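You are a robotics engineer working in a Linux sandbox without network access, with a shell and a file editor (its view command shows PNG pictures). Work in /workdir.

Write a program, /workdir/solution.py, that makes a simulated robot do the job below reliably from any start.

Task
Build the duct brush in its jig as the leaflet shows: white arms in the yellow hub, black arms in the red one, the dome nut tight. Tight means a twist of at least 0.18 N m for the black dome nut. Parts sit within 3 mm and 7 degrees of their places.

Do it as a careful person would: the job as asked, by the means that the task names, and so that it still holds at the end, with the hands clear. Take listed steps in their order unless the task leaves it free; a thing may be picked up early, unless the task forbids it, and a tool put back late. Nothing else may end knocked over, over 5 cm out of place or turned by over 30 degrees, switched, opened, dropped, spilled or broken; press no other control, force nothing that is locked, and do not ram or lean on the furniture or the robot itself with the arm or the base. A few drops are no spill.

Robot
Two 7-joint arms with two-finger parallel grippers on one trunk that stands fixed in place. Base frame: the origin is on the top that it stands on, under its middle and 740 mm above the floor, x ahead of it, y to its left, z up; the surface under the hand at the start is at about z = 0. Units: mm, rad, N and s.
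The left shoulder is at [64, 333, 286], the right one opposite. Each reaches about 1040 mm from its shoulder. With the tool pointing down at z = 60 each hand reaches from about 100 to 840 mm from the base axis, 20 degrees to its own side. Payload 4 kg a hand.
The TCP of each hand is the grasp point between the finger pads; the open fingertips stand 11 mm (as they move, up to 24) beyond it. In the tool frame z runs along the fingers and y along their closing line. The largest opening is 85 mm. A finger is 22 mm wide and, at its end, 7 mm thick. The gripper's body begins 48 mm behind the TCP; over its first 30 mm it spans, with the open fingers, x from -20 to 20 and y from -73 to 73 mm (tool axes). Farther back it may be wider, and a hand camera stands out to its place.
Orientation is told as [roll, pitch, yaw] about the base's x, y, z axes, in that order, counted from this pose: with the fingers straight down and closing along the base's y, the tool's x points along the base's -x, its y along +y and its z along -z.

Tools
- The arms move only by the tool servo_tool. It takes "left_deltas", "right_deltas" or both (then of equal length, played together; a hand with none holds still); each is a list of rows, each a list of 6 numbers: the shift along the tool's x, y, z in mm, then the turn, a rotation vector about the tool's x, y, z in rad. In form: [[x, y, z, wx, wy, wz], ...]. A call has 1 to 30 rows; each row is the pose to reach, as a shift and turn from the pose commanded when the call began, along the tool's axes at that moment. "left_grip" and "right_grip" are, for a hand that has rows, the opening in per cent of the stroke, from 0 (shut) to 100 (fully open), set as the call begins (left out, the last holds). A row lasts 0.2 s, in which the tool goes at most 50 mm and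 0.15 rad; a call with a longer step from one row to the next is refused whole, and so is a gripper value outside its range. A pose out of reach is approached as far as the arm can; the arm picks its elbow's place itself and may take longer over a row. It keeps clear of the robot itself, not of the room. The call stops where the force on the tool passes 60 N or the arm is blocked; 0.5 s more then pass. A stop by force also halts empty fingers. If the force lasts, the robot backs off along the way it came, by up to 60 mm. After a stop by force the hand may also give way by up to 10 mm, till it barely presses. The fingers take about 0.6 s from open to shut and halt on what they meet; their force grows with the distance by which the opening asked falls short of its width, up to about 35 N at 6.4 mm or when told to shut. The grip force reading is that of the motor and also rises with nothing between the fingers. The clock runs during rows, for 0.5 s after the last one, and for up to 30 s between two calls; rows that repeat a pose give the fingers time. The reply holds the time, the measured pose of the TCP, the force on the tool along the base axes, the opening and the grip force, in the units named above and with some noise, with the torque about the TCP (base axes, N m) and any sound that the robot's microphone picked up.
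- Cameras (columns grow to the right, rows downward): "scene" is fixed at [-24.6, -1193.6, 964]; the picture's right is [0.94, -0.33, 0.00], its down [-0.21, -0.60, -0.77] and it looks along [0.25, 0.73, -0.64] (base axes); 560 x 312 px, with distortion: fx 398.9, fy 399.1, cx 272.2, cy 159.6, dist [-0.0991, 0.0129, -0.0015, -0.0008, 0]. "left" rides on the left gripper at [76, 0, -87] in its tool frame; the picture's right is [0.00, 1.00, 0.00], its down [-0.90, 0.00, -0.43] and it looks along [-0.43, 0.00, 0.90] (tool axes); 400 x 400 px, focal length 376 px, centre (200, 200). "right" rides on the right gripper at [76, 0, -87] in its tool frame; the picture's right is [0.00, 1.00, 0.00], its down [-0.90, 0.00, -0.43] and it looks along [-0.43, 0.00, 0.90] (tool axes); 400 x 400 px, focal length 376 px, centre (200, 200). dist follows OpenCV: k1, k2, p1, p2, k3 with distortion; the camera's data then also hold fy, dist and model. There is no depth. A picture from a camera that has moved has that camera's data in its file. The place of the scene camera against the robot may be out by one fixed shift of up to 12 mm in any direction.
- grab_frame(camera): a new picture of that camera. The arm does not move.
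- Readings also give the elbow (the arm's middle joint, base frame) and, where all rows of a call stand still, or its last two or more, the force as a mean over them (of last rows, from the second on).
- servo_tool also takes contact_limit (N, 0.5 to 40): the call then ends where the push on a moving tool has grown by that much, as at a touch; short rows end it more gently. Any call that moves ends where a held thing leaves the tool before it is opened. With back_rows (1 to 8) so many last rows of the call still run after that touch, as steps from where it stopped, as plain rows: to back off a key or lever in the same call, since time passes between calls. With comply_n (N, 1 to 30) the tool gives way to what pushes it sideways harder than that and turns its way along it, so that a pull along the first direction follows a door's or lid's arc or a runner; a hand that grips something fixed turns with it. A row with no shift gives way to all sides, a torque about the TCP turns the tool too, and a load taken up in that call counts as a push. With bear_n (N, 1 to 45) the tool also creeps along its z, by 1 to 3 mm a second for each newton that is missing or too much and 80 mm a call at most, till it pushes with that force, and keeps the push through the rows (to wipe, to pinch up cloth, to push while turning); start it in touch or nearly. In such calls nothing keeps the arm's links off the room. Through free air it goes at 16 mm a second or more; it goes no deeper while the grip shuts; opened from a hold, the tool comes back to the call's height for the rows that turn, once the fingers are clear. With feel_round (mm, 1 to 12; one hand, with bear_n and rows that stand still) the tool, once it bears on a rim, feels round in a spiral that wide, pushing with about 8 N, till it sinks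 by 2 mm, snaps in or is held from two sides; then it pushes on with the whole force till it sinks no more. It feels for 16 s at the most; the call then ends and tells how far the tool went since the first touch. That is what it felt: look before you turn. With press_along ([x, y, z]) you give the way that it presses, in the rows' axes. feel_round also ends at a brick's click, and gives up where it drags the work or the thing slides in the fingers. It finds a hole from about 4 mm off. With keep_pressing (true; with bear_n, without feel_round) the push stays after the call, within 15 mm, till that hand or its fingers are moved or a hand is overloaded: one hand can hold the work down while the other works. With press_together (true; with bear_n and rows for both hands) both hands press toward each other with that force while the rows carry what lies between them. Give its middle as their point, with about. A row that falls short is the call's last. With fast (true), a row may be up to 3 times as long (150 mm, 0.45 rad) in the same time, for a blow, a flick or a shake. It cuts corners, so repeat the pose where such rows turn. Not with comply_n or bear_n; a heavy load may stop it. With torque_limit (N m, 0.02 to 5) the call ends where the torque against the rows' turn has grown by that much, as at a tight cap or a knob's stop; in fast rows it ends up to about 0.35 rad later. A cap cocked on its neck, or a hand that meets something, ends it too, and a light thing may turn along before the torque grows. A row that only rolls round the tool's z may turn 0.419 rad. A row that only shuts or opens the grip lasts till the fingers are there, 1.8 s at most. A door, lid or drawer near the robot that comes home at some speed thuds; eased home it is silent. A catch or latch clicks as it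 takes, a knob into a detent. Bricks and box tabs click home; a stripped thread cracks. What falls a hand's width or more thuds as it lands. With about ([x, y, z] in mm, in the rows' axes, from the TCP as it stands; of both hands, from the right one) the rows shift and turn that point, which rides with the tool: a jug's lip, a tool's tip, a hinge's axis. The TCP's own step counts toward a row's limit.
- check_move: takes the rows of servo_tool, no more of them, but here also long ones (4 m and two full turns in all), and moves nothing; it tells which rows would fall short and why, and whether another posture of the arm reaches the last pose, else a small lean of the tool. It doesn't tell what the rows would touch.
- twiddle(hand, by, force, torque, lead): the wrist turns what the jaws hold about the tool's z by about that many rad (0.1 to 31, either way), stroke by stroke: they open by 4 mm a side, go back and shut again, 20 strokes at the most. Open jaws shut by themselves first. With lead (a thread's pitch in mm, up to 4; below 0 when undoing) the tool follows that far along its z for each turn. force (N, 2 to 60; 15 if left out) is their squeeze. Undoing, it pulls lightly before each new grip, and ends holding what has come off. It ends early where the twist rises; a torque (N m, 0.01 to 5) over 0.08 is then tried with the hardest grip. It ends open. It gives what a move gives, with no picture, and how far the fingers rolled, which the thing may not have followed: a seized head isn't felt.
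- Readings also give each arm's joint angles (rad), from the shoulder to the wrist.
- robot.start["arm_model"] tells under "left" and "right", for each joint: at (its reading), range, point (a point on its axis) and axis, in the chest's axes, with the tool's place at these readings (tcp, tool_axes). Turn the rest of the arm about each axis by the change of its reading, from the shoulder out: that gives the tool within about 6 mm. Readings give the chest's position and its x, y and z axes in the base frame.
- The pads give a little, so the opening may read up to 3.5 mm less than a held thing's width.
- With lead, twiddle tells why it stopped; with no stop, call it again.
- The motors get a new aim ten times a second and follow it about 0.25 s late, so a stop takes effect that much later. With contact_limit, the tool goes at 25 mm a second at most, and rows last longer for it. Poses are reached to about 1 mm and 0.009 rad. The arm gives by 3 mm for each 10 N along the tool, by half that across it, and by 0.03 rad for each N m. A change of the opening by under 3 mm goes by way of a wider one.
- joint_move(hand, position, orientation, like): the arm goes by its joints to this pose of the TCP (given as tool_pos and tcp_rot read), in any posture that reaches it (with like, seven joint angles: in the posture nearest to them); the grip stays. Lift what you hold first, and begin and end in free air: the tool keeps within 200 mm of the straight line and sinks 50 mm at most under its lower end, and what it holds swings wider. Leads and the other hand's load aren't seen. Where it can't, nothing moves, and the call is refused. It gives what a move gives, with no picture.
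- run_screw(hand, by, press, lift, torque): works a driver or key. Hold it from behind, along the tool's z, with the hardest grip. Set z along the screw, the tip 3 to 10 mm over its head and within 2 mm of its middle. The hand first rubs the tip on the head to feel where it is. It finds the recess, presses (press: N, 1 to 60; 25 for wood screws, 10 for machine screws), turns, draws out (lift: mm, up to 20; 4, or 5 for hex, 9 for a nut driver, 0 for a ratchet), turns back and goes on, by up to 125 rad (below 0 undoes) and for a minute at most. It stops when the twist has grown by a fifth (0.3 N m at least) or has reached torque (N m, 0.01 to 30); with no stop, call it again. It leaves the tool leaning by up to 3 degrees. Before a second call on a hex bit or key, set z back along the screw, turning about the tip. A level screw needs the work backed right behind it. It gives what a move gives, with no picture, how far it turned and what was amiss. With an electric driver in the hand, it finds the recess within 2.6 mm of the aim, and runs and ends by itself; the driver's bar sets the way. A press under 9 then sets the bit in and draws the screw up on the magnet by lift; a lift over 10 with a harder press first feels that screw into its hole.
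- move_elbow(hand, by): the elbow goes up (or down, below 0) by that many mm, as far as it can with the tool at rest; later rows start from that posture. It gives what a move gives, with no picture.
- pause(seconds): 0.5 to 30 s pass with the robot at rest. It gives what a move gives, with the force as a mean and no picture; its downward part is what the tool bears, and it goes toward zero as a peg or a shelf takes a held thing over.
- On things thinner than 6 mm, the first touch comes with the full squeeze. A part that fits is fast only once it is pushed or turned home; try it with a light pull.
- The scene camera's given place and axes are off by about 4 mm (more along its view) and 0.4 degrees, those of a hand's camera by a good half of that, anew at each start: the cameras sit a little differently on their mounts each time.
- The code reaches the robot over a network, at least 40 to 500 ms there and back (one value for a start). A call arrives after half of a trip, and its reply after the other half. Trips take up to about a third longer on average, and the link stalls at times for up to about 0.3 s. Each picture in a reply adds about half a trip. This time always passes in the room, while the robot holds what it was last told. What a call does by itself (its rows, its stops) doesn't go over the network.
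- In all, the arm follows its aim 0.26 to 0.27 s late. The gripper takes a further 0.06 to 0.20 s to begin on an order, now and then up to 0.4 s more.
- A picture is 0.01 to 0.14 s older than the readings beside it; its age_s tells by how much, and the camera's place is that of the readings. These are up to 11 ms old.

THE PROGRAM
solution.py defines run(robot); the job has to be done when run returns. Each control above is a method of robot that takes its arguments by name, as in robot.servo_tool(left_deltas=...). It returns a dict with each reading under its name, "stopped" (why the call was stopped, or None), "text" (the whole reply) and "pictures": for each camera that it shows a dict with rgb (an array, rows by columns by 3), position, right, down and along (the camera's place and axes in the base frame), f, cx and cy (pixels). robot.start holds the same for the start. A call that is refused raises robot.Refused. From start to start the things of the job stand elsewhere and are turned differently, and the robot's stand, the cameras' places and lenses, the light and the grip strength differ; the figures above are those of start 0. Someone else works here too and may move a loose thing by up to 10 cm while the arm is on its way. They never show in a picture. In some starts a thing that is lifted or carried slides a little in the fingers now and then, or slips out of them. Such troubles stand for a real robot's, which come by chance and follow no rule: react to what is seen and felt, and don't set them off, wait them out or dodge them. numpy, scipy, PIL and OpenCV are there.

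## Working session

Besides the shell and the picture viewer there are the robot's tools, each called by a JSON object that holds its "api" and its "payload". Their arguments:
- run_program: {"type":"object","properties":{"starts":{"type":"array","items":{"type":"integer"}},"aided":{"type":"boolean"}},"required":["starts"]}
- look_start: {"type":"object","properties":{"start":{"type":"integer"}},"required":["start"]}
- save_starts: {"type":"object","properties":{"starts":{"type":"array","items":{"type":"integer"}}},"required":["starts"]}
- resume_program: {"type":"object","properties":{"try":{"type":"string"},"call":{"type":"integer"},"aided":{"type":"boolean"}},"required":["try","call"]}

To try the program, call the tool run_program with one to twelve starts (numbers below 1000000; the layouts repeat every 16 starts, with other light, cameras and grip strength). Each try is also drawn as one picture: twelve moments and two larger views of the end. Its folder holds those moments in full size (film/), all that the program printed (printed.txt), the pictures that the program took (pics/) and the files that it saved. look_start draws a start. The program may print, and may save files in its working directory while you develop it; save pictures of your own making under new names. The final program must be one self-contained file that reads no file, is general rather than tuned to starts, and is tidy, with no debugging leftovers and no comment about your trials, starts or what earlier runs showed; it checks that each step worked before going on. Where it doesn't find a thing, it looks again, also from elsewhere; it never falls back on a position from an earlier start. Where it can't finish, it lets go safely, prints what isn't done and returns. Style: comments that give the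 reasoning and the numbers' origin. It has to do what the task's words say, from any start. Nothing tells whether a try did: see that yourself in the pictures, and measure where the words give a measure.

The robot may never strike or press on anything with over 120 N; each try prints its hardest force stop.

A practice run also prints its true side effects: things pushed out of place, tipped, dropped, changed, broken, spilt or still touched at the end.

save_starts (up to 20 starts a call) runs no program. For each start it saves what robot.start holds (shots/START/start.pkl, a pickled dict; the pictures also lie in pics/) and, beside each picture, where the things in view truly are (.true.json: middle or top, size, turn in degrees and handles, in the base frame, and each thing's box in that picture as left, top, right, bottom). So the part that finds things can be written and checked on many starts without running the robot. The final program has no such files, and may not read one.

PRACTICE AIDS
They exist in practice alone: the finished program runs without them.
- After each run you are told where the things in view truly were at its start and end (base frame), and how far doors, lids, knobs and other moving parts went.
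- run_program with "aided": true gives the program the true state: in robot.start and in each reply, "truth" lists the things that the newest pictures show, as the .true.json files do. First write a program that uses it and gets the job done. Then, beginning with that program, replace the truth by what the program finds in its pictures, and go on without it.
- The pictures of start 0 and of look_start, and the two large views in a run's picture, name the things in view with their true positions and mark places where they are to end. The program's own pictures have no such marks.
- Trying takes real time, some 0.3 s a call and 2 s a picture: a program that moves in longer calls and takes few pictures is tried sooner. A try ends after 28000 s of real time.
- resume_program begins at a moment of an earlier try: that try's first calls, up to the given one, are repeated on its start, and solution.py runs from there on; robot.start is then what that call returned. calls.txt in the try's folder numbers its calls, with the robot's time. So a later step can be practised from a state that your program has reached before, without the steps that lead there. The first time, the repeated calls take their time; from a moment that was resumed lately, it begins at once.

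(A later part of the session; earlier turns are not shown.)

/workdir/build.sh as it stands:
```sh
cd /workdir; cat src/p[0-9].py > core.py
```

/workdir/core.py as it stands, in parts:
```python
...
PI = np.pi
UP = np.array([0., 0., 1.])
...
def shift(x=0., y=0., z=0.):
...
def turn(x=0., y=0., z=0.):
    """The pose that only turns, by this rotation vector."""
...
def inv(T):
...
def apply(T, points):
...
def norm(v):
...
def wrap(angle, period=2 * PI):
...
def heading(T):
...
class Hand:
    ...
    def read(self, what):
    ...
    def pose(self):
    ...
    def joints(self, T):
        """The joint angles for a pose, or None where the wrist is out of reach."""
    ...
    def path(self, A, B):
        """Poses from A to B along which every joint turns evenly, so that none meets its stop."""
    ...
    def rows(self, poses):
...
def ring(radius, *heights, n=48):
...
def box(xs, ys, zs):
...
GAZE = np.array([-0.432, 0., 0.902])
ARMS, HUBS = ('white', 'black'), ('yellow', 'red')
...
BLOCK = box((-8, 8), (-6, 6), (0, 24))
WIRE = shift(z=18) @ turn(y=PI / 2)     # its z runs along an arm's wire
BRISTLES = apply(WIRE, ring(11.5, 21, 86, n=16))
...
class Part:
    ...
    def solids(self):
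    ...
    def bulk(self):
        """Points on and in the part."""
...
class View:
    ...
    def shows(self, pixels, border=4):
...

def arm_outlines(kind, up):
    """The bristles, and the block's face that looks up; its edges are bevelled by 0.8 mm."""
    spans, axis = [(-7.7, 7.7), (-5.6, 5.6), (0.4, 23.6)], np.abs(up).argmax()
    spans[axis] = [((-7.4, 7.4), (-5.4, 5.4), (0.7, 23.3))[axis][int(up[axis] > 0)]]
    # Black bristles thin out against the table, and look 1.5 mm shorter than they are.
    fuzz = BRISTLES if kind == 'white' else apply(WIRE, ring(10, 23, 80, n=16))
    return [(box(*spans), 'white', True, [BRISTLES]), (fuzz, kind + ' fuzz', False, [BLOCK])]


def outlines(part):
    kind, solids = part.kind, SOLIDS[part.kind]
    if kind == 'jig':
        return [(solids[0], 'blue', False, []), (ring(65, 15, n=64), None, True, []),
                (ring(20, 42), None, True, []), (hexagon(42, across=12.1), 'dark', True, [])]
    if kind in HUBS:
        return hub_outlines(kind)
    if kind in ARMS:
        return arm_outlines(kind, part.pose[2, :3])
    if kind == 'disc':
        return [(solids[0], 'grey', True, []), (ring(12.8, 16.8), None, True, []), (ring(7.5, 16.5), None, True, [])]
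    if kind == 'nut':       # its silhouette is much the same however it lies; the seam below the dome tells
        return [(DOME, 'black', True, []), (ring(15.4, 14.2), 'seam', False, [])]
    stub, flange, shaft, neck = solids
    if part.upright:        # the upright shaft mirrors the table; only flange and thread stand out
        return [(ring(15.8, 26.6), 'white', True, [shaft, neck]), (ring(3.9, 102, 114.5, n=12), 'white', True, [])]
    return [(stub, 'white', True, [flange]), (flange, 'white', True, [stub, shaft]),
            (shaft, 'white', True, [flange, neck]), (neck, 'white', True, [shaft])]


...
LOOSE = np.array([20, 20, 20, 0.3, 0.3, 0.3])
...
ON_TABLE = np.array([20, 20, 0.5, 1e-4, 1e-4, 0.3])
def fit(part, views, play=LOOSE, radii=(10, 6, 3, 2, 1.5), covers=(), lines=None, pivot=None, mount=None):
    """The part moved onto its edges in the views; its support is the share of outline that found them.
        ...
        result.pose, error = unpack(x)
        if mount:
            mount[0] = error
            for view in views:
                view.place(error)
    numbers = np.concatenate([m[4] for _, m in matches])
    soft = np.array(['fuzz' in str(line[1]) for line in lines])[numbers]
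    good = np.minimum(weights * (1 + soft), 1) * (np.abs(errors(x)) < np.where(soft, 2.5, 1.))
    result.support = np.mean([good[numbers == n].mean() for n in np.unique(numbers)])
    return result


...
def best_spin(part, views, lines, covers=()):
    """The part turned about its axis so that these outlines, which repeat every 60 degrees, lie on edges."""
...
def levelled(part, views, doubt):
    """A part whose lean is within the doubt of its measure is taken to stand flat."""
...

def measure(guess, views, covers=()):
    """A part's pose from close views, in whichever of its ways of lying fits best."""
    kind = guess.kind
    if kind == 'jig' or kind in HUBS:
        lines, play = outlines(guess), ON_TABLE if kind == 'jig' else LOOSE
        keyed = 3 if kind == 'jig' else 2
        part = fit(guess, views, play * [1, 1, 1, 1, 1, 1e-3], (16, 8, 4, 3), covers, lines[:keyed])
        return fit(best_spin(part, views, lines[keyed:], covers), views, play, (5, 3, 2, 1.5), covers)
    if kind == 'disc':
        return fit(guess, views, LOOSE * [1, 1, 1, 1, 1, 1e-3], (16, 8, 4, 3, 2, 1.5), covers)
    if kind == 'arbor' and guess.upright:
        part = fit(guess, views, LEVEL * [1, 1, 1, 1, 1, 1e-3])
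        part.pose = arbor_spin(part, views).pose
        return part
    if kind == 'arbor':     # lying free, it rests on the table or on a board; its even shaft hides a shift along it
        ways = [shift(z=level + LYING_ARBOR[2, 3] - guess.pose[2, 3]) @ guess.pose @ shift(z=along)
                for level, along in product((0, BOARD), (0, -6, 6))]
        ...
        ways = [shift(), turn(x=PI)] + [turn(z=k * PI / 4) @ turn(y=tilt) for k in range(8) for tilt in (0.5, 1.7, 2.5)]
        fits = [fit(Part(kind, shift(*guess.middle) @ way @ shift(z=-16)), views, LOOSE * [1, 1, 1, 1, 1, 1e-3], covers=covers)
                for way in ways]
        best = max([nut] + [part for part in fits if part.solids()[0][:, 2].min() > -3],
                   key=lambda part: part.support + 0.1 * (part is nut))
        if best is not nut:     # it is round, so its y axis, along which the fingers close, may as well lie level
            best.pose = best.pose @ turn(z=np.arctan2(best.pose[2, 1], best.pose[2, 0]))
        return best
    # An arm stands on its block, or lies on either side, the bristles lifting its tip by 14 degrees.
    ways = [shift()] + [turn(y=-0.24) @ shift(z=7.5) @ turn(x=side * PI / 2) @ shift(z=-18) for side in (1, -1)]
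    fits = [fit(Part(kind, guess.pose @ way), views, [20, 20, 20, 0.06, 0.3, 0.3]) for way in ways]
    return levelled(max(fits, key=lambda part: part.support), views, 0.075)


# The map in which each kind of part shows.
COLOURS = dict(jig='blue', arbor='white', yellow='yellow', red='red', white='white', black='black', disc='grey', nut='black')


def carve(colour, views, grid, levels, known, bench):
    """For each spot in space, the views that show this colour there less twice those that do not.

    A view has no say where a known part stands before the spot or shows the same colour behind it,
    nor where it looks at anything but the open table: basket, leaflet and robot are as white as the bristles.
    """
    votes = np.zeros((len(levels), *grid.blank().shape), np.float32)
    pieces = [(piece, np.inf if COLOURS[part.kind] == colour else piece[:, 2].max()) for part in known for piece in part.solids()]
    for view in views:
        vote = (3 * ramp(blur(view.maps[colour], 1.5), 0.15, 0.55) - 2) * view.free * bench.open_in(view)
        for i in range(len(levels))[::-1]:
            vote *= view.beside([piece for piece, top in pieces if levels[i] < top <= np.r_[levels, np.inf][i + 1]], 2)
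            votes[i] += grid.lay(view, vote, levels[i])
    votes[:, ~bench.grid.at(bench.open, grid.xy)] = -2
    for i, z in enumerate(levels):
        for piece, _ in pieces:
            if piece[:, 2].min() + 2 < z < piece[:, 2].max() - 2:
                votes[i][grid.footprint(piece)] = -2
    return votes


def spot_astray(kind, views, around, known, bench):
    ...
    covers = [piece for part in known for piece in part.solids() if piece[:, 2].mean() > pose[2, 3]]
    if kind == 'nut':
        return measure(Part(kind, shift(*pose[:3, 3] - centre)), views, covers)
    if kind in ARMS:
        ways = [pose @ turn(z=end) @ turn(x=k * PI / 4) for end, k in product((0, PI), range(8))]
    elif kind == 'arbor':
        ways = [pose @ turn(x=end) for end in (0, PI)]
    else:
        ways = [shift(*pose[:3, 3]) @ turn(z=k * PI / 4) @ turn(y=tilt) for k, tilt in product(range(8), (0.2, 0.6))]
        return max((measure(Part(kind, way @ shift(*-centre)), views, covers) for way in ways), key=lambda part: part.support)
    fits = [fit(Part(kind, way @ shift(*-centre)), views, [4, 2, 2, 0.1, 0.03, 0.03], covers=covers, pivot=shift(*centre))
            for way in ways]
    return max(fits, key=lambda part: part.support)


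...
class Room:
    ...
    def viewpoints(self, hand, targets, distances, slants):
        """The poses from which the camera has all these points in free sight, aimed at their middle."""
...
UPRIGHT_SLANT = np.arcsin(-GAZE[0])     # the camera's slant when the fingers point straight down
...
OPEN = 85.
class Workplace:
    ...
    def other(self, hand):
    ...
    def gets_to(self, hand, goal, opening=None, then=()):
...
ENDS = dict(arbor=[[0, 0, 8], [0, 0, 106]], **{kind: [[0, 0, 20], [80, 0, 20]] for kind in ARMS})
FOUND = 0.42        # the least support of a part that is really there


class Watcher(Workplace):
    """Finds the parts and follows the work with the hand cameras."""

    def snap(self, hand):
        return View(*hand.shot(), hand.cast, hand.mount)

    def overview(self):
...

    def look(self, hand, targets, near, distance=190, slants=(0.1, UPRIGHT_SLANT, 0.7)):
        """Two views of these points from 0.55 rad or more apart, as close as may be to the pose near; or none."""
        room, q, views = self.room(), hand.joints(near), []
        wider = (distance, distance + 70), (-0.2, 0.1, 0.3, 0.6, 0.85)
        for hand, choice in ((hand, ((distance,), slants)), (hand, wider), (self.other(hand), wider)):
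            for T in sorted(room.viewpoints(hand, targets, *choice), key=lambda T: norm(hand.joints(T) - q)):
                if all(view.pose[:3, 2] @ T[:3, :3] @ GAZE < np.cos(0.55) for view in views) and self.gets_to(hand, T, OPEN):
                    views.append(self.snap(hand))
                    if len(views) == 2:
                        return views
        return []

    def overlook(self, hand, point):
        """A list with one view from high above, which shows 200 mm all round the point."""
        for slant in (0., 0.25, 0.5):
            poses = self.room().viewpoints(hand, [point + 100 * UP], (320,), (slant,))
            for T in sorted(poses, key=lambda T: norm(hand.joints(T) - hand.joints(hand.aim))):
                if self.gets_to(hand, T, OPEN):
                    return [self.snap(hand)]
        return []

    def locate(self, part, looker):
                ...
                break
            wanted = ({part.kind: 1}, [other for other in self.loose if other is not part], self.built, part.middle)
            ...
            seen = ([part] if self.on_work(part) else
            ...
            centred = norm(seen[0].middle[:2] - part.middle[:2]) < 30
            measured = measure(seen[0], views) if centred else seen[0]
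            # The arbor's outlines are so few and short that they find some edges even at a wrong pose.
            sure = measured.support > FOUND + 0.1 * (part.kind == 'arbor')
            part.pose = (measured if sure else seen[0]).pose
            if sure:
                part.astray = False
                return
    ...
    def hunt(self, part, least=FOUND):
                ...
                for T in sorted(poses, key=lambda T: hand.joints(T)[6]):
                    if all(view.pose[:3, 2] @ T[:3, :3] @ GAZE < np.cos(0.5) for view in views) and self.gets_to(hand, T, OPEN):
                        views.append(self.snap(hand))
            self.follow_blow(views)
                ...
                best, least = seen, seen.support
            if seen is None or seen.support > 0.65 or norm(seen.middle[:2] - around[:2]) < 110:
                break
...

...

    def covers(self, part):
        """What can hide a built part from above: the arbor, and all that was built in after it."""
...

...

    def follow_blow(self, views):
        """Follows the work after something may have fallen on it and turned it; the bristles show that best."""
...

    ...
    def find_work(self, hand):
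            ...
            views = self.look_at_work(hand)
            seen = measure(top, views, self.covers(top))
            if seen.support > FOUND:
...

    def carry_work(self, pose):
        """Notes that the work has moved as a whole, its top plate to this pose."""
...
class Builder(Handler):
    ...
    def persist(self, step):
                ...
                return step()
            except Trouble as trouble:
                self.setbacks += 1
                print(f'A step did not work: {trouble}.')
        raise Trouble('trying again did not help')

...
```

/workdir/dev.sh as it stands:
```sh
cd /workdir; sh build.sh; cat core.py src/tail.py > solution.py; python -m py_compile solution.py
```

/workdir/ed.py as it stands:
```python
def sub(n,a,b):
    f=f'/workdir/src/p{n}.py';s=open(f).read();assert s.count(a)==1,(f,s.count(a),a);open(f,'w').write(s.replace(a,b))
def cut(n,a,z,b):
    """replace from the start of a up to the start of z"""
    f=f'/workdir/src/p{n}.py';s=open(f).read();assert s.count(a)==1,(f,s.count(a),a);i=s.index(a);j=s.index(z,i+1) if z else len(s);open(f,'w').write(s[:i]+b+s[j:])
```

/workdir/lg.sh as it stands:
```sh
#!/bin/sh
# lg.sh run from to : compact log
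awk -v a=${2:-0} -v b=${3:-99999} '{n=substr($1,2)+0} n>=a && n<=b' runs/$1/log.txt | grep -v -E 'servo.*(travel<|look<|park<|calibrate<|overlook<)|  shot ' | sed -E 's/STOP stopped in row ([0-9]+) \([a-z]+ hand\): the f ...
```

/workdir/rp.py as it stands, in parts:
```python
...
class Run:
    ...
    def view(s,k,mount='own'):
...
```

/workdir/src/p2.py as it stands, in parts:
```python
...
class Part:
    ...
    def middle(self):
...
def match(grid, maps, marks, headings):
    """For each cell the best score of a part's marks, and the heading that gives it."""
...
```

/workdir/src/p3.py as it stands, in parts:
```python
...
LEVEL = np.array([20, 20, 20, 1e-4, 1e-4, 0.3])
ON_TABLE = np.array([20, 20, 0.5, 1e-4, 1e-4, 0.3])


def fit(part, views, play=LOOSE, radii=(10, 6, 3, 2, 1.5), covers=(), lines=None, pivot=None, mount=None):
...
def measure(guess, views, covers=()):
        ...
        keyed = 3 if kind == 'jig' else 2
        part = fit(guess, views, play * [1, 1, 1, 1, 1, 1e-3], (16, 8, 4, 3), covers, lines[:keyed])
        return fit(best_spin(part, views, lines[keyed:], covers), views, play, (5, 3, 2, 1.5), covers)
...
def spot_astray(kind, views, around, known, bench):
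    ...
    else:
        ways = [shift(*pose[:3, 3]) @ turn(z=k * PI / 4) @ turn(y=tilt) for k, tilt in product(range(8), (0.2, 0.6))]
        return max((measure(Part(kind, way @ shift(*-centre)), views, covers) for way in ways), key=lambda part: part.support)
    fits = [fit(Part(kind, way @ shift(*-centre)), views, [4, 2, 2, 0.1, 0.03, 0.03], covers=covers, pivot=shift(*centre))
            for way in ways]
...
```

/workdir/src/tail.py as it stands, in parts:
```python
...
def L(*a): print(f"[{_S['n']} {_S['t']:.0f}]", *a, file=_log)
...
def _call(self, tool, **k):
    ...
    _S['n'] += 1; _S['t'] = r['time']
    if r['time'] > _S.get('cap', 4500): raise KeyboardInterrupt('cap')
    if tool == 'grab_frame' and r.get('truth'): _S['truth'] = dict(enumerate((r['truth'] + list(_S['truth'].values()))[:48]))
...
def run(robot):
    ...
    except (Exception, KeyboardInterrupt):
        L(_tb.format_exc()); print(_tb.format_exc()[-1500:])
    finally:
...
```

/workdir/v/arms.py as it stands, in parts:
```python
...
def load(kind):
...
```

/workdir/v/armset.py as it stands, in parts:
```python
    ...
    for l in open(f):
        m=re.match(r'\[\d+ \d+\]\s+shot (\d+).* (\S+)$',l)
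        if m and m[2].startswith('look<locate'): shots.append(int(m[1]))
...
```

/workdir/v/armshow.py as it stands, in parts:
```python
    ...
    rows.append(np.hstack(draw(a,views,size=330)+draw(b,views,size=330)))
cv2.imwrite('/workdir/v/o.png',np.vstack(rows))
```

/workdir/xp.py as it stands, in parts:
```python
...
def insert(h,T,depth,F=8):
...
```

```bash
cd /workdir && grep -n "covers(" src/p*.py; cat v/hunts.py; cp -r src v/src_bak4; python - <<'EOF'
from ed import *
sub(3,"""    result.support = np.mean([good[numbers == n].mean() for n in np.unique(numbers)])
""","""    # Each outline counts alike, unless only a scrap of it shows.
    counts = np.bincount(numbers)
    result.support = np.average(good, weights=np.minimum(1, 15 / counts[numbers]))
""")
sub(3,'''def measure(guess, views, covers=()):''','''def measure(guess, views, covers=(), lines=None):''')
sub(3,"""        lines, play = outlines(guess), ON_TABLE if kind == 'jig' else LOOSE
""","""        lines, play = lines or outlines(guess), ON_TABLE if kind == 'jig' else LOOSE
""")
sub(3,"""        return fit(best_spin(part, views, lines[keyed:], covers), views, play, (5, 3, 2, 1.5), covers)
""","""        return fit(best_spin(part, views, lines[keyed:], covers), views, play, (5, 3, 2, 1.5), covers, lines)
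""")
cut(3,"    # An arm stands on its block, or lies on either side","\n\n# The map in which each kind","""    # An arm stands on its block, or lies on a side or on its back, the bristles lifting its tip by 14 degrees.
    ways = [shift()] + [shift(x=x) @ turn(y=-0.24) @ shift(z=7.5) @ turn(x=roll) @ shift(z=-18)
                        for x, roll in ((0, PI / 2), (0, -PI / 2), (6, PI))]
    # A dull block is found up to 13 mm off, and a fit reaches about 6 mm.
    fits = [fit(Part(kind, guess.pose @ start @ way), views, [20, 20, 20, 0.06, 0.3, 0.3])
            for way, start in product(ways, (shift(), shift(z=8), shift(x=-8), shift(x=8)))]
    return levelled(max(fits, key=lambda part: part.support - (part.bulk()[:, 2].min() < -4)), views, 0.075)
""")
sub(3,"""        ways = [shift(*pose[:3, 3]) @ turn(z=k * PI / 4) @ turn(y=tilt) for k, tilt in product(range(8), (0.2, 0.6))]
""","""        ways = [pose, pose @ turn(x=PI)] + [shift(*pose[:3, 3]) @ turn(z=k * PI / 4) @ turn(y=tilt)
                                            for k, tilt in product(range(8), (0.2, 0.6))]
""")
cut(5,"    def look(self, hand, targets","    def overlook(",'''    def look(self, hand, targets, near, distance=190, slants=(0.1, UPRIGHT_SLANT, 0.7), earlier=()):
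        """Two views of these points, as close as may be to the pose near; or none.

        They are 0.55 rad or more apart from each other and from the earlier ones.
        """
        room, q, views = self.room(), hand.joints(near), []
        wider = (distance, distance + 70), (-0.2, 0.1, 0.3, 0.6, 0.85)
        for hand, choice in ((hand, ((distance,), slants)), (hand, wider), (self.other(hand), wider)):
            for T in sorted(room.viewpoints(hand, targets, *choice), key=lambda T: norm(hand.joints(T) - q)):
                if apart(T, [*earlier, *views], 0.55) and self.gets_to(hand, T, OPEN):
                    views.append(self.snap(hand))
                    if len(views) == 2:
                        return views
        return []

''')
sub(5,"""                    if all(view.pose[:3, 2] @ T[:3, :3] @ GAZE < np.cos(0.5) for view in views) and self.gets_to(hand, T, OPEN):
""","""                    if apart(T, views, 0.5) and self.gets_to(hand, T, OPEN):
""")
sub(5,"""FOUND = 0.42        # the least support of a part that is really there

""",'''FOUND = 0.42        # the least support of a part that is really there
SURE = 0.65         # with more, it also lies the way it was measured


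def apart(T, views, angle):
    """Whether at this pose of the tool the camera looks in another direction than in all these views."""
    return all(view.pose[:3, 2] @ T[:3, :3] @ GAZE < np.cos(angle) for view in views)

''')
sub(5,"""            measured = measure(seen[0], views) if centred else seen[0]
""","""            measured = measure(seen[0], views) if centred else seen[0]
            if centred and measured.support < SURE:
                measured = measure(seen[0], views + self.look(hand, targets, near, earlier=views))
""")
sub(5,"""            sure = measured.support > FOUND + 0.1 * (part.kind == 'arbor')
            part.pose = (measured if sure else seen[0]).pose
            if sure:
""","""            found = measured.support > FOUND + 0.1 * (part.kind == 'arbor')
            part.pose = (measured if found else seen[0]).pose
            if found:
""")
sub(5,"seen.support > 0.65 or","seen.support > SURE or")
cut(5,"    def covers(self, part):","    def follow_blow(",'''    def top_outlines(self):
        """What can hide the top plate, and its outlines, with the arms' blocks in place of the filled pockets."""
        top = self.top
        places = [inv(top.pose) @ arm.pose for arm in self.built[self.built.index(top):] if arm.kind in ARMS]
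        pieces = [apply(T, piece) for T in places for piece in (BLOCK, BRISTLES)]
        lines = [(corners, name, sharp, covers + pieces) for corners, name, sharp, covers in outlines(top)
                 if all(norm(corners.mean(0)[:2] - T[:2, 3]) > 10 for T in places)]
        lines += [(apply(T, block_face(UP)), 'white', True, [apply(T, BRISTLES)]) for T in places]
        return [piece for part in self.built if part.kind in ('arbor', 'nut') for piece in part.solids()], lines

    def follow(self, views, before=()):
        """Moves the work to where the views show its top plate; the jig is loose, and gives way to a push."""
        top, (covers, lines) = self.top, self.top_outlines()
        seen = fit(top, views, [10, 10, 1e-3, 1e-4, 1e-4, 0.05 if top.kind in HUBS else 1e-4], (12, 6, 3, 2, 1.5),
                   covers + list(before), lines)
        if seen.support < FOUND:
            return False
        self.carry_work(seen.pose)
        return True

''')
sub(5,"seen = measure(top, views, self.covers(top))","seen = measure(top, views, *self.top_outlines())")
cut(3,"def arm_outlines(kind, up):","def outlines(part):",'''def block_face(up):
    """The face of an arm's block that looks most nearly this way; its edges are bevelled by 0.8 mm."""
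    spans, axis = [(-7.7, 7.7), (-5.6, 5.6), (0.4, 23.6)], np.abs(up).argmax()
    spans[axis] = [((-7.4, 7.4), (-5.4, 5.4), (0.7, 23.3))[axis][int(up[axis] > 0)]]
    return box(*spans)


def arm_outlines(kind, up):
    # Black bristles thin out against the table, and look 1.5 mm shorter than they are.
    fuzz = BRISTLES if kind == 'white' else apply(WIRE, ring(10, 23, 80, n=16))
    return [(block_face(up), 'white', True, [BRISTLES]), (fuzz, kind + ' fuzz', False, [BLOCK])]


''')
EOF
cp core.py v/core_old.py; sh dev.sh; OMP_NUM_THREADS=1 timeout 500 python v/hunts.py 021_start37 | cut -c1-200 | head -30
```

```text
src/p5.py:278:    def covers(self, part):
src/p5.py:288:                   self.covers(top) + list(covers))
src/p5.py:315:            seen = measure(top, views, self.covers(top))
import sys;sys.path.insert(0,'/workdir')
from rp import *
import core
last={}
_mc=ndimage.map_coordinates
class ND:
    def __getattr__(s,n): return getattr(ndimage,n)
    def map_coordinates(s,*a,**k):
        r=_mc(*a,**k);last['s']=r.mean(1).max();return r
core.ndimage=ND()
for name in sys.argv[1:]:
    if not os.path.exists(f'runs/{name}/hunts.pkl'): continue
    R=Run(name);H=pickle.load(open(f'runs/{name}/hunts.pkl','rb'))
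    b=Bench([np.array([64,333,286.]),np.array([64,-333,286.])]);b.__dict__.update(R.st['bench'])
    for i,(n,kind,shots,around,known,pose,truth) in enumerate(H):
        if not b.grid.at(b.open,around) or not shots: continue
        views=[R.view(k) for k in shots];last['s']=-9;t0=time.time()
        r=core.spot_astray(kind,views,around,[Part(*k) for k in known],b)
        T=[t for t in truth[:40] if 'centre' in t and kindof(t['name'])==kind and all(norm(Part(*k).middle-t['centre'])>12 for k in known if k[0]==kind)]
        t=min(T,key=lambda t:norm(np.array(t['centre'])-(r.middle if r else around)),default=None)
        print(name,i,n,len(views),'around',around[:2].round(),'score %.2f'%last['s'],desc(r) if r else None,'| true',t and (t['centre'],t.get('yaw'),t.get('tilt')),'%.1fs'%(time.time()-t0),flush=True)
021_start37 0 536 7 around [345.  56.] score 2.99 red [366.85  37.14  50.45] yaw 85.6 lean 71.7 sup 0.80 | true ([367.0, 38.0, 51.0], 108.0, 72) 50.8s
021_start37 1 612 7 around [370.  34.] score 2.86 red [366.81  37.15  50.48] yaw -72.1 lean 71.7 sup 0.81 | true ([367.0, 38.0, 51.0], 108.0, 72) 47.9s
021_start37 2 660 5 around [379. 143.] score 2.57 red [367.23  39.21  50.11] yaw -72.0 lean 71.2 sup 0.76 | true ([367.0, 38.0, 51.0], 108.0, 72) 44.1s
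021_start37 3 675 5 around [230.   0.] score 2.97 red [367.22  39.4   50.71] yaw -94.3 lean 71.6 sup 0.95 | true ([367.0, 38.0, 51.0], 108.0, 72) 37.3s
021_start37 4 722 7 around [369.  38.] score 2.90 red [366.86  37.01  50.36] yaw -72.1 lean 71.7 sup 0.81 | true ([367.0, 38.0, 51.0], 108.0, 72) 55.4s
021_start37 5 770 5 around [379. 143.] score 2.73 red [367.04  39.36  50.11] yaw -27.0 lean 71.3 sup 0.71 | true ([367.0, 38.0, 51.0], 108.0, 72) 35.8s
021_start37 6 794 7 around [364.  39.] score 2.99 red [366.97  37.17  50.26] yaw -26.7 lean 71.3 sup 0.77 | true ([367.0, 38.0, 51.0], 108.0, 72) 46.5s
021_start37 7 842 5 around [379. 143.] score 2.73 red [367.12  39.43  50.17] yaw 153.0 lean 71.4 sup 0.76 | true ([367.0, 38.0, 51.0], 108.0, 72) 33.4s
021_start37 8 857 5 around [230.   0.] score 2.96 red [367.44  39.48  50.59] yaw -94.3 lean 71.7 sup 0.95 | true ([367.0, 38.0, 51.0], 108.0, 72) 32.5s
021_start37 9 899 7 around [369.  38.] score 2.91 red [366.84  37.09  50.36] yaw -72.2 lean 71.7 sup 0.81 | true ([367.0, 38.0, 51.0], 108.0, 72) 44.1s
021_start37 10 947 5 around [379. 143.] score 2.59 red [367.02  39.31  50.45] yaw -94.3 lean 71.7 sup 0.76 | true ([367.0, 38.0, 51.0], 108.0, 72) 29.9s
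021_start37 11 962 5 around [230.   0.] score 2.97 red [367.29  39.8   50.83] yaw 152.5 lean 71.6 sup 0.94 | true ([367.0, 38.0, 51.0], 108.0, 72) 30.9s
```

```bash
cd /workdir && ls hook.py 2>&1; python - <<'EOF'
from ed import *
sub(3,"""        return max((measure(Part(kind, way @ shift(*-centre)), views, covers) for way in ways), key=lambda part: part.support)
""","""        rims = outlines(Part(kind, pose))[:2]
        fits = sorted((fit(Part(kind, way @ shift(*-centre)), views, ROUND, (16, 8, 4, 3), covers, rims) for way in ways),
                      key=lambda part: part.support)
        return max((measure(part, views, covers) for part in fits[-4:]), key=lambda part: part.support)
""")
sub(3,"""ON_TABLE = np.array([20, 20, 0.5, 1e-4, 1e-4, 0.3])
""","""ON_TABLE = np.array([20, 20, 0.5, 1e-4, 1e-4, 0.3])
NO_SPIN = np.array([1, 1, 1, 1, 1, 1e-3])       # a factor for round outlines, which cannot tell a turn
""")
s=open('src/p3.py').read().replace('* [1, 1, 1, 1, 1, 1e-3]','* NO_SPIN').replace('views, ROUND,','views, LOOSE * NO_SPIN,');open('src/p3.py','w').write(s)
s=open('src/p5.py').read().replace('* [1, 1, 1, 1, 1, 1e-3]','* NO_SPIN');open('src/p5.py','w').write(s)
EOF
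sh dev.sh; export OMP_NUM_THREADS=1; (timeout 280 python v/hunts.py 021_start37 | cut -c1-170 | head -8 > v/a.txt & timeout 280 python v/hunts.py 020_start1 020_start10 020_start18 020_start7 020_start12 020_start29 | grep -E "red \[|yellow \[|disc \[" | cut -c1-170 | head -14 > v/b.txt; wait); cat v/a.txt v/b.txt
```

```text
ls: cannot access 'hook.py': No such file or directory
021_start37 0 536 7 around [345.  56.] score 2.99 red [366.85  37.15  50.45] yaw 85.6 lean 71.7 sup 0.80 | true ([367.0, 38.0, 51.0], 108.0, 72) 16.5s
021_start37 1 612 7 around [370.  34.] score 2.86 red [366.81  37.15  50.47] yaw -72.1 lean 71.7 sup 0.81 | true ([367.0, 38.0, 51.0], 108.0, 72) 15.6s
021_start37 2 660 5 around [379. 143.] score 2.57 red [367.23  39.21  50.11] yaw -72.0 lean 71.2 sup 0.76 | true ([367.0, 38.0, 51.0], 108.0, 72) 11.9s
021_start37 3 675 5 around [230.   0.] score 2.97 red [367.22  39.39  50.7 ] yaw -94.3 lean 71.7 sup 0.95 | true ([367.0, 38.0, 51.0], 108.0, 72) 9.9s
021_start37 4 722 7 around [369.  38.] score 2.90 red [366.86  37.    50.37] yaw -72.1 lean 71.7 sup 0.80 | true ([367.0, 38.0, 51.0], 108.0, 72) 15.0s
021_start37 5 770 5 around [379. 143.] score 2.73 red [367.05  39.35  50.11] yaw -27.0 lean 71.3 sup 0.70 | true ([367.0, 38.0, 51.0], 108.0, 72) 10.7s
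021_start37 6 794 7 around [364.  39.] score 2.99 red [366.97  37.16  50.27] yaw -26.8 lean 71.3 sup 0.77 | true ([367.0, 38.0, 51.0], 108.0, 72) 14.2s
021_start37 7 842 5 around [379. 143.] score 2.73 red [367.12  39.43  50.17] yaw 152.9 lean 71.4 sup 0.76 | true ([367.0, 38.0, 51.0], 108.0, 72) 11.1s
020_start10 0 431 7 around [368.   3.] score 2.99 red [347.4   36.5  113.97] yaw -22.0 lean 57.6 sup 0.81 | true ([348.0, 36.0, 114.0], -112.0, 57) 4.8s
020_start18 4 738 6 around [ 243. -150.] score 2.97 red [ 284.51 -266.2    58.15] yaw -14.8 lean 56.8 sup 0.78 | true ([285.0, -266.0, 58.0], -102.0, 57) 11.9s
020_start18 5 756 6 around [ 284. -266.] score 3.00 red [ 284.36 -266.22   57.85] yaw -157.9 lean 56.8 sup 0.83 | true ([285.0, -266.0, 58.0], -102.0, 57) 12.0s
020_start12 8 976 7 around [ 316. -185.] score 2.97 disc [ 372.28 -317.87   19.78] yaw 47.1 lean 12.9 sup 0.93 | true None 6.7s
020_start12 9 995 7 around [ 372. -318.] score 3.00 disc [ 372.04 -317.84   19.4 ] yaw 1.2 lean 13.2 sup 0.90 | true None 6.0s
```

```bash
cd /workdir && cat > v/fol.py <<'EOF'
import sys;sys.path.insert(0,'/workdir');sys.path.insert(0,'/workdir/v')
from rp import *
import re,core_old as O
rng=np.random.default_rng(0);rows=[]
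for f in sorted(glob.glob('/workdir/runs/021_start*/log.txt'))[int(sys.argv[1])::2]:
    name=f.split('/')[-2];R=Run(name);S=R.st['states'];shots=[];tr=None
    for l in open(f):
        m=re.match(r'\[\d+ \d+\]\s+shot (\d+)',l)
        if m: shots.append(int(m[1]))
        m=re.match(r'\[(\d+) \d+\]\s+fit follow<inspect<add (\w+) \[(.*?)\] yaw (\S+) lean (\S+) sup (\S+) moved \[(.*?)\]\s+\| TRUE yaw (\S+) tilt (\S+) d \[(.*?)\]',l)
        if not m or int(m[1]) not in S: continue
        true=np.array(m[3].split(),float)-np.array(m[10].split(),float);yaw=float(m[8])
        views=[R.view(k) for k in shots[-2:]];out=[]
        dx=rng.normal(0,2,2);da=rng.normal(0,0.04)
        for M in(O,sys.modules['core']):
            w=M.Watcher.__new__(M.Watcher);w.built=[M.Part(*p) for p in S[int(m[1])][3]]
            w.carry_work(shift(*dx)@w.top.pose@turn(z=da))
            sup=[];f0=M.fit
            def spy(*a,**k):
                r=f0(*a,**k);sup.append(r.support);return r
            M.fit=spy;w.follow(views);M.fit=f0
            out+=[norm(w.top.middle[:2]-true[:2]),abs(np.degrees(wrap(heading(w.top.pose)-np.radians(yaw),PI/3))),sup[0]]
        n=sum(p.kind in ARMS for p in w.built[w.built.index(w.top):])
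        rows.append((m[2],n,*out))
pickle.dump(rows,open(f'/workdir/data/fol{sys.argv[1]}.pkl','wb'))
EOF
export OMP_NUM_THREADS=1; (python v/fol.py 0 & python v/fol.py 1; wait); python - <<'EOF'
import pickle,numpy as np
np.set_printoptions(precision=2,suppress=True,linewidth=200)
R=sum([pickle.load(open(f'/workdir/data/fol{i}.pkl','rb')) for i in(0,1)],[])
for k in sorted({r[:2] for r in R}):
    a=np.array([r[2:] for r in R if r[:2]==k]);w=a.max(0);w[[2,5]]=a.min(0)[[2,5]]
    print(k,len(a),'mean',a.mean(0),'worst',w)
EOF
```

```text
('jig', 0) 6 mean [1.04 1.88 0.55 1.04 1.88 0.55] worst [1.64 4.58 0.45 1.64 4.58 0.45]
('red', 0) 8 mean [1.   0.26 0.93 1.   0.26 0.93] worst [1.55 0.46 0.85 1.55 0.46 0.85]
('red', 1) 8 mean [0.92 0.18 0.89 0.91 0.17 0.92] worst [1.3  0.39 0.83 1.3  0.32 0.88]
('red', 2) 8 mean [1.04 0.23 0.85 1.04 0.25 0.91] worst [1.65 0.44 0.68 1.65 0.49 0.84]
('red', 3) 8 mean [0.88 0.3  0.83 0.87 0.28 0.9 ] worst [1.17 0.67 0.71 1.12 0.47 0.84]
('red', 4) 6 mean [1.23 0.46 0.78 1.21 0.28 0.89] worst [1.69 0.63 0.63 1.5  0.49 0.78]
('red', 5) 4 mean [0.88 0.36 0.67 0.87 0.25 0.85] worst [1.23 1.18 0.54 1.03 0.37 0.8 ]
('red', 6) 6 mean [1.29 0.96 0.58 0.79 0.25 0.84] worst [2.76 2.99 0.37 1.28 0.46 0.79]
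('yellow', 0) 8 mean [0.96 0.19 0.94 0.96 0.19 0.94] worst [1.73 0.51 0.89 1.73 0.51 0.89]
('yellow', 1) 9 mean [1.17 0.24 0.93 1.18 0.24 0.95] worst [1.76 0.5  0.87 1.77 0.55 0.91]
('yellow', 2) 8 mean [1.28 0.19 0.91 1.3  0.2  0.94] worst [1.82 0.32 0.87 1.82 0.43 0.89]
('yellow', 3) 7 mean [1.05 0.4  0.9  1.09 0.4  0.94] worst [1.55 0.65 0.79 1.53 0.49 0.9 ]
('yellow', 4) 7 mean [0.91 0.26 0.82 0.88 0.22 0.9 ] worst [1.48 0.67 0.65 1.42 0.53 0.83]
('yellow', 5) 5 mean [0.88 0.42 0.8  0.97 0.3  0.9 ] worst [1.46 0.66 0.67 1.26 0.57 0.88]
('yellow', 6) 11 mean [1.43 3.33 0.51 1.04 0.27 0.86] worst [ 4.18 10.11  0.37  1.58  0.51  0.8 ]
```

```bash
cd /workdir && python - <<'EOF'
import re,glob,collections,numpy as np
D=collections.defaultdict(list)
for f in glob.glob('runs/0[12]*_start*/log.txt'):
    if int(f[5:8]) not in(17,19,21): continue
    last=None
    for l in open(f):
        m=re.match(r'\[(\d+) \d+\]\s+(?:fit (\w+<\w+)\S*|(measure)) (\w+) \[.*?sup (\S+) ',l)
        if not m or (m[2] or '').startswith('check_offer'): continue
        k=(m[2] or m[3],m[4]);s=float(m[5])
        if last==(m[1],k) and 'check_hold' in k[0]: D[k][-1]=max(D[k][-1],s)
        else: D[k].append(s)
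        last=(m[1],k)
for k in sorted(D):
    a=np.sort(D[k]);print(k,len(a),a[:5],'med %.2f'%np.median(a))
EOF
```

```text
('calibrate<first_survey', 'jig') 124 [0.67 0.68 0.68 0.68 0.69] med 0.88
('check_hold<line_up', 'arbor') 30 [0.51 0.57 0.57 0.58 0.61] med 0.70
('check_hold<line_up', 'black') 148 [0.01 0.43 0.47 0.48 0.51] med 0.82
('check_hold<line_up', 'disc') 22 [0.74 0.77 0.8  0.81 0.81] med 0.85
('check_hold<line_up', 'nut') 22 [0.67 0.68 0.72 0.74 0.77] med 0.85
('check_hold<line_up', 'red') 26 [0.79 0.81 0.82 0.83 0.83] med 0.86
('check_hold<line_up', 'white') 173 [0.38 0.46 0.48 0.5  0.5 ] med 0.82
('check_hold<line_up', 'yellow') 30 [0.91 0.93 0.94 0.94 0.94] med 0.95
('follow<follow_blow', 'jig') 14 [0.   0.58 0.67 0.67 0.72] med 0.75
('follow<follow_blow', 'red') 8 [0.49 0.68 0.7  0.8  0.95] med 0.88
('follow<follow_blow', 'yellow') 42 [0.49 0.5  0.53 0.54 0.55] med 0.66
('follow<hunt', 'disc') 3 [0.   0.68 1.  ] med 0.68
('follow<hunt', 'red') 4 [0.   0.9  0.92 0.94] med 0.91
('follow<hunt', 'yellow') 64 [0. 0. 0. 0. 0.] med 0.93
('follow<inspect', 'disc') 20 [0.64 0.67 0.71 0.71 0.74] med 0.79
('follow<inspect', 'jig') 30 [0.43 0.44 0.49 0.51 0.51] med 0.58
('follow<inspect', 'red') 271 [0.46 0.62 0.62 0.63 0.64] med 0.88
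('follow<inspect', 'yellow') 348 [0.28 0.28 0.29 0.31 0.31] med 0.83
('follow<line_up', 'disc') 22 [0.46 0.55 0.55 0.55 0.57] med 0.66
('follow<line_up', 'jig') 60 [0.64 0.68 0.69 0.7  0.71] med 0.81
('follow<line_up', 'red') 169 [0.48 0.55 0.56 0.57 0.58] med 0.91
('follow<line_up', 'yellow') 197 [0.53 0.55 0.55 0.58 0.58] med 0.94
('follow<review_arms', 'red') 16 [0.6  0.66 0.8  0.8  0.81] med 0.83
('follow<review_arms', 'yellow') 25 [0.34 0.34 0.34 0.35 0.39] med 0.50
('inspect<add', 'arbor') 30 [0.71 0.73 0.74 0.76 0.78] med 0.83
('inspect<add', 'black') 149 [0.59 0.77 0.78 0.78 0.79] med 0.97
('inspect<add', 'disc') 22 [0.61 0.62 0.65 0.66 0.67] med 0.72
('inspect<add', 'nut') 20 [0.64 0.67 0.74 0.78 0.78] med 0.84
('inspect<add', 'red') 26 [0.9  0.92 0.92 0.93 0.94] med 0.96
('inspect<add', 'white') 171 [0.8  0.82 0.82 0.83 0.84] med 0.98
('inspect<add', 'yellow') 30 [0.9  0.93 0.94 0.94 0.95] med 0.96
('inspect<review_arms', 'black') 96 [0.76 0.8  0.81 0.81 0.82] med 0.95
('inspect<review_arms', 'white') 147 [0.7  0.72 0.74 0.76 0.76] med 0.95
('measure', 'arbor') 30 [0.54 0.71 0.74 0.74 0.79] med 0.86
('measure', 'black') 283 [0.35 0.45 0.47 0.48 0.5 ] med 0.73
('measure', 'disc') 27 [0.65 0.69 0.69 0.75 0.78] med 0.84
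('measure', 'jig') 9 [0.78 0.8  0.84 0.85 0.86] med 0.86
('measure', 'nut') 44 [0.28 0.62 0.62 0.67 0.68] med 0.88
('measure', 'red') 57 [0.11 0.13 0.17 0.25 0.87] med 0.93
('measure', 'white') 249 [0.61 0.65 0.67 0.67 0.67] med 0.81
('measure', 'yellow') 52 [0.28 0.3  0.32 0.42 0.48] med 0.94
('reach_for<free_the_jig', 'jig') 9 [0.62 0.72 0.75 0.77 0.78] med 0.78
('reach_for<pick', 'arbor') 30 [0.71 0.73 0.77 0.79 0.85] med 0.92
('reach_for<pick', 'black') 268 [0.   0.42 0.43 0.43 0.43] med 0.67
('reach_for<pick', 'disc') 24 [0.81 0.84 0.84 0.84 0.85] med 0.93
('reach_for<pick', 'nut') 32 [0.44 0.54 0.58 0.59 0.71] med 0.86
('reach_for<pick', 'red') 45 [0.64 0.84 0.86 0.86 0.88] med 0.92
('reach_for<pick', 'white') 239 [0.   0.48 0.51 0.55 0.63] med 0.78
('reach_for<pick', 'yellow') 43 [0.88 0.91 0.92 0.92 0.92] med 0.94
```

```bash
cd /workdir && n=$(grep "TROUBLE" runs/021_start38/log.txt | head -1 | sed -E 's/\[([0-9]+).*/\1/'); W=170 ./lg.sh 021_start38 $((n-22)) $((n+16)) | grep -v -E "look<|check "; grep -h "TROUBLE" runs/01[79]*/log.txt | sed -E 's/^\[[0-9 ]+\] TROUBLE //; s/stopped in row [0-9]+//; s/[0-9]+ mm/N mm/; s/; the commanded.* one//' | sort | uniq -c | sort -rn | cut -c1-170 | head -24
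```

```text
[349 674] fit follow<inspect yellow [279.7 34.4 61.1] yaw -113.9 lean 0.0 sup 0.34 moved [-0.2 -1.3 -0. ] | TRUE yaw -49.0 tilt 0 d [-0.3 0.4 0.1]
[349 674] fit inspect white [304.1 105.1 66.5] yaw 70.7 lean 0.1 sup 1.00 moved [-0.4 -1.4 0.6] | TRUE yaw 71.0 tilt 0 d [-0.9 0.1 0.5]
[349 674] STEP add ['red'] cpu 42
[355 681] fit follow<review_arms yellow [279.8 34.4 61.1] yaw -106.4 lean 0.0 sup 0.50 moved [-0.1 -1.3 0. ] | TRUE yaw -49.0 tilt 0 d [-0.2 0.4 0.1]
[355 681] fit follow<inspect<review_arms yellow [279.6 34.3 61.1] yaw -109.6 lean 0.0 sup 0.93 moved [-0.2 -0.1 0. ] | TRUE yaw -49.0 tilt 0 d [-0.4 0.3 0.1]
[355 681] fit inspect<review_arms white [205.9 21.2 65.8] yaw -169.6 lean 0.1 sup 0.97 moved [0.1 0.4 0. ] | TRUE yaw -169.0 tilt 0 d [ 0.9 1.2 -0.2]
[355 681] fit follow<inspect<review_arms yellow [279.6 34.3 61.1] yaw -111.5 lean 0.0 sup 0.87 moved [-0. -0.1 0. ] | TRUE yaw -49.0 tilt 0 d [-0.4 0.3 0.1]
[355 681] fit inspect<review_arms white [327.6 -22.9 66. ] yaw -50.6 lean 0.1 sup 0.95 moved [1.3 1.5 0.2] | TRUE yaw -48.0 tilt 0 d [-2.4 0.1 0. ]
[355 681] fit follow<inspect<review_arms yellow [279.7 34.4 61.1] yaw -112.0 lean 0.0 sup 0.77 moved [0.1 0.1 0. ] | TRUE yaw -49.0 tilt 0 d [-0.3 0.4 0.1]
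[355 681] fit inspect<review_arms white [231.8 92.7 65.8] yaw 128.3 lean 0.1 sup 0.93 moved [-1.6 -0.8 -0. ] | TRUE yaw 130.0 tilt 0 d [ 0.8 0.7 -0.2]
[355 681] fit follow<inspect<review_arms yellow [279.7 34.8 61.1] yaw -114.7 lean 0.0 sup 0.46 moved [0. 0.4 0. ] | TRUE yaw -49.0 tilt 0 d [-0.3 0.8 0.1]
[355 681] fit inspect<review_arms white [353.5 45.3 66.4] yaw 6.5 lean 0.2 sup 0.92 moved [-0.9 3.5 0.5] | TRUE yaw 10.0 tilt 0 d [-0.5 -1.7 0.4]
[355 681] fit follow<inspect<review_arms yellow [279.7 34.3 61.1] yaw -114.0 lean 0.0 sup 0.74 moved [-0. -0.5 0. ] | TRUE yaw -49.0 tilt 0 d [-0.3 0.3 0.1]
[355 681] fit inspect<review_arms white [252.6 -35.3 66.1] yaw -113.0 lean 0.1 sup 1.00 moved [ 3.4 -1.1 0.3] | TRUE yaw -110.0 tilt 0 d [-1.4 2.7 0.1]
[355 681] fit follow<inspect<review_arms yellow [279.6 34.6 61.1] yaw -114.4 lean 0.0 sup 0.74 moved [-0. 0.3 0. ] | TRUE yaw -49.0 tilt 0 d [-0.4 0.6 0.1]
[355 681] fit inspect<review_arms white [307. 103.8 66.3] yaw 66.4 lean 0.1 sup 0.95 moved [-3.6 0.8 0.5] | TRUE yaw 71.0 tilt 0 d [ 2. -1.2 0.3]
[361 691] search {'red': 1} ['red[ 285. -314.]1.00']
[361 691] measure red [ 283.7 -312.1 23.1] yaw -30.0 lean 0.1 sup 0.93 moved [-1.3 1.4 0.1] | TRUE yaw -90.0 tilt 0 d [-0.3 0.9 0.1]
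[363 697] servo l 23 [ 284.6 -313.1 95.7] F [-0.2 0.8 0.1] w 41.6 {'left_grip': 49.4} drive<reach_for<pick
[364 697] fit reach_for<pick red [ 283.3 -312.4 23.2] yaw -30.0 lean 0.1 sup 0.93 moved [-0.4 -0.3 0.1] | TRUE yaw -90.0 tilt 0 d [-0.7 0.6 0.2]
[364 697] close_on left red cost 0.0 slack 0.42 tilt 0
[365 700] servo l 9 [ 283.4 -311.6 59.8] F [-1.2 0.6 0.3] w 41.6 {'contact_limit': 5} TOUCH close_on<reach_for<pick
[366 701] servo l 3 [ 283.8 -311.8 96.1] F [0.2 0.2 0.3] w 41.6 close_on<reach_for<pick
[366 701] TROUBLE the fingers met something 8 mm short of the red hub close_on<reach_for<pick
[375 719] fit follow<review_arms yellow [279.9 34.8 61.1] yaw -109.3 lean 0.0 sup 0.62 moved [0.3 0.2 0. ] | TRUE yaw -49.0 tilt 0 d [-0.1 0.8 0.1]
[375 719] fit follow<inspect<review_arms yellow [279.9 34.8 61.1] yaw -104.2 lean 0.0 sup 0.43 moved [ 0. -0. 0.] | TRUE yaw -49.0 tilt 0 d [-0.1 0.8 0.1]
[375 719] fit inspect<review_arms white [206.6 17.9 65.7] yaw -165.0 lean 0.0 sup 0.96 moved [-1.1 3.6 -0.1] | TRUE yaw -169.0 tilt 0 d [ 1.6 -2.1 -0.3]
[375 719] fit follow<inspect<review_arms yellow [279.8 34.5 61.1] yaw -109.2 lean 0.0 sup 0.73 moved [-0.1 -0.2 -0. ] | TRUE yaw -49.0 tilt 0 d [-0.2 0.5 0.1]
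[375 719] fit inspect<review_arms white [328.5 -22.2 65.8] yaw -49.0 lean 0.0 sup 0.98 moved [-0.4 -0. -0.1] | TRUE yaw -48.0 tilt 0 d [-1.5 0.8 -0.2]
[375 719] fit follow<inspect<review_arms yellow [279.9 34.8 61.1] yaw -104.1 lean 0.0 sup 0.44 moved [0.1 0.2 0. ] | TRUE yaw -49.0 tilt 0 d [-0.1 0.8 0.1]
[375 719] fit inspect<review_arms white [227.8 89.3 64.8] yaw 135.3 lean 0.2 sup 0.94 moved [ 1.7 2.4 -1.1] | TRUE yaw 130.0 tilt 0 d [-3.2 -2.7 -1.2]
[375 719] fit follow<inspect<review_arms yellow [279.8 34.5 61.1] yaw -109.1 lean 0.0 sup 0.74 moved [-0.1 -0.2 -0. ] | TRUE yaw -49.0 tilt 0 d [-0.2 0.5 0.1]
[375 719] fit inspect<review_arms white [353. 48.2 65.6] yaw 10.7 lean 0.0 sup 0.97 moved [-0.5 -0.5 -0.2] | TRUE yaw 10.0 tilt 0 d [-1. 1.2 -0.4]
[375 719] fit follow<inspect<review_arms yellow [279.9 34.8 61.1] yaw -104.1 lean 0.0 sup 0.42 moved [0.1 0.2 0. ] | TRUE yaw -49.0 tilt 0 d [-0.1 0.8 0.1]
[375 719] fit inspect<review_arms white [258. -37.2 66.3] yaw -105.0 lean 0.0 sup 0.80 moved [-3.6 0.8 0.5] | TRUE yaw -110.0 tilt 0 d [4. 0.8 0.3]
[375 719] fit follow<inspect<review_arms yellow [279.8 34.5 61.1] yaw -109.0 lean 0.0 sup 0.67 moved [-0.1 -0.2 -0. ] | TRUE yaw -49.0 tilt 0 d [-0.2 0.5 0.1]
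[375 719] fit inspect<review_arms white [303.6 105.3 65.2] yaw 71.1 lean 0.0 sup 0.95 moved [-0.7 -0.2 -0.7] | TRUE yaw 71.0 tilt 0 d [-1.4 0.3 -0.8]
[382 736] search {'red': 1} ['red[ 303. -292.]1.00']
[382 736] measure red [ 305.8 -292. 23. ] yaw -30.3 lean 0.2 sup 0.94 moved [ 2.5 0.3 -0. ] | TRUE yaw -90.0 tilt 0 d [-0.2 1. -0. ]
     36 no hand can get at the white arm rescue<add<build
     15 the white arm has slipped out of the fingers still_held<add<build
     13 the white arm is not where it was locate<rescue<add
      9 8 tries did not get past this build<run<run
      7 there is no free spot for the white arm put_down<recover<build
      7 no hand can take the black arm to its place fetch<add<build
      7 no camera can get a look look<locate<fetch
      7 no black arm is to be seen add<build<run
      6 no dome nut is to be seen add<build<run
      5 the right hand was stopped:  (right hand): the held thing left the tool drive<travel<line_up
      5 the left hand was stopped:  (left hand): the held thing left the tool drive<travel<line_up
      5 the fingers shut to N mm on the white arm close_on<reach_for<pick
      3 the right hand was stopped:  (right hand): the held thing left the tool drive<travel<put_down
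      3 the black arm has slipped out of the fingers still_held<add<build
      2 the white arm does not sit in the fingers as it should check_hold<line_up<add
      2 the left hand was stopped:  (left hand): the arm was blocked (upper arm on something outside) drive<park<look
      2 the fingers met something N mm short of the white arm close_on<hand_over<take
      2 no hand can get at the dome nut rescue<add<build
      1 there is no free spot for the white arm put_down<withdraw<run
      1 the white arm does not lie free fetch<add<build
      1 the red hub has slipped out of the fingers still_held<pick<take
      1 the nut does not get tight add<build<run
      1 the left hand was stopped:  (left hand): the held thing left the tool look<locate<fetch
      1 the left hand was stopped:  (left hand): the held thing left the tool drive<travel<hand_over
```

```bash
cd /workdir && python - <<'EOF'
from ed import *
sub(3,"""    pieces = [(piece, np.inf if COLOURS[part.kind] == colour else piece[:, 2].max()) for part in known for piece in part.solids()]
""","""    # White and black both count as grey.
    alike = dict(white=('white', 'grey'), grey=('white', 'grey', 'black')).get(colour, (colour,))
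    pieces = [(piece, np.inf if COLOURS[part.kind] in alike else piece[:, 2].max())
              for part in known for piece in part.solids()]
""")
sub(7,"""            except Trouble as trouble:
                self.setbacks += 1
""","""            except (Trouble, ValueError, cv2.error) as trouble:     # the latter two where pictures show nothing to go by
                self.setbacks += 1
""")
s=open('src/tail.py').read().replace("_S.get('cap', 4500)","_S.get('cap', 4000)").replace("print(_tb.format_exc()[-1500:])","print(_tb.format_exc()[-200:])")
s+='''
_print0 = print
def print(*a):
    L('PRINT', *a)
    if not str(a[0]).startswith('A step'): _print0(*a)
    else: _print0(str(a[0]).replace('A step did not work: ', '').replace('; the commanded pose is now the measured one', '')[-48:], end=' | ')
'''
open('src/tail.py','w').write(s)
EOF
sh dev.sh; export OMP_NUM_THREADS=1; timeout 400 python v/hunts.py 021_start34 | cut -c1-190; (echo "SEED=3; PROB=dict(white=.1,black=.15,nut=.7,yellow=.25,red=.35,disc=.35,arbor=.6)"; cat hook_drop.py) > hook.py
```

```text
021_start34 1 164 6 around [ 297. -132.] score 0.20 None | true ([500.0, -29.0, 45.0], 77.0, 90) 0.4s
021_start34 2 182 6 around [269.   0.] score -0.60 None | true ([500.0, -29.0, 45.0], 77.0, 90) 0.4s
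021_start34 3 194 4 around [509.   0.] score 1.22 white [498.03 -35.41  78.96] yaw -152.2 lean 92.1 sup 0.41 | true ([500.0, -29.0, 45.0], 77.0, 90) 0.9s
021_start34 4 218 5 around [269. 280.] score -0.19 None | true ([500.0, -29.0, 45.0], 77.0, 90) 0.4s
021_start34 5 230 5 around [509. 280.] score 0.60 None | true ([500.0, -29.0, 45.0], 77.0, 90) 0.4s
021_start34 6 255 5 around [ 269. -280.] score -0.78 None | true ([500.0, -29.0, 45.0], 77.0, 90) 0.4s
021_start34 7 272 7 around [ 419. -418.] score 0.73 None | true ([500.0, -29.0, 45.0], 77.0, 90) 0.4s
021_start34 8 297 7 around [ 419. -418.] score 0.68 None | true ([500.0, -29.0, 45.0], 77.0, 90) 0.4s
021_start34 9 344 6 around [ 297. -132.] score 0.11 None | true ([500.0, -29.0, 45.0], 77.0, 90) 0.4s
021_start34 10 358 5 around [269.   0.] score -0.81 None | true ([500.0, -29.0, 45.0], 77.0, 90) 0.4s
021_start34 11 372 4 around [509.   0.] score 1.23 white [494.72 -35.52  46.52] yaw 44.6 lean 93.9 sup 0.44 | true ([500.0, -29.0, 45.0], 77.0, 90) 0.9s
021_start34 12 392 5 around [495. -36.] score 1.24 white [494.75 -30.23  39.55] yaw 80.3 lean 64.4 sup 0.55 | true ([500.0, -29.0, 45.0], 77.0, 90) 1.1s
021_start34 13 425 7 around [ 440. -162.] score 2.99 white [ 439.14 -195.25   45.59] yaw -36.0 lean 90.4 sup 0.79 | true ([439.0, -194.0, 48.0], -97.0, 90) 1.3s
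021_start34 14 908 6 around [ 286. -155.] score 1.47 black [ 199.31 -226.51   12.98] yaw -140.6 lean 63.3 sup 0.67 | true ([199.0, -225.0, 16.0], -136.0, 90) 3.9s
021_start34 15 1032 5 around [ 515. -245.] score 1.47 black [ 469.68 -300.94   20.85] yaw -93.1 lean 87.8 sup 0.78 | true ([469.0, -301.0, 22.0], -93.0, 90) 3.3s
```

```bash
cd /workdir && head -1 hook.py && sh dev.sh && grep -c "alike" solution.py && ls runs | tail -2
```

```text
SEED=3; PROB=dict(white=.1,black=.15,nut=.7,yellow=.25,red=.35,disc=.35,arbor=.6)
4
021_start42
021_start43
```

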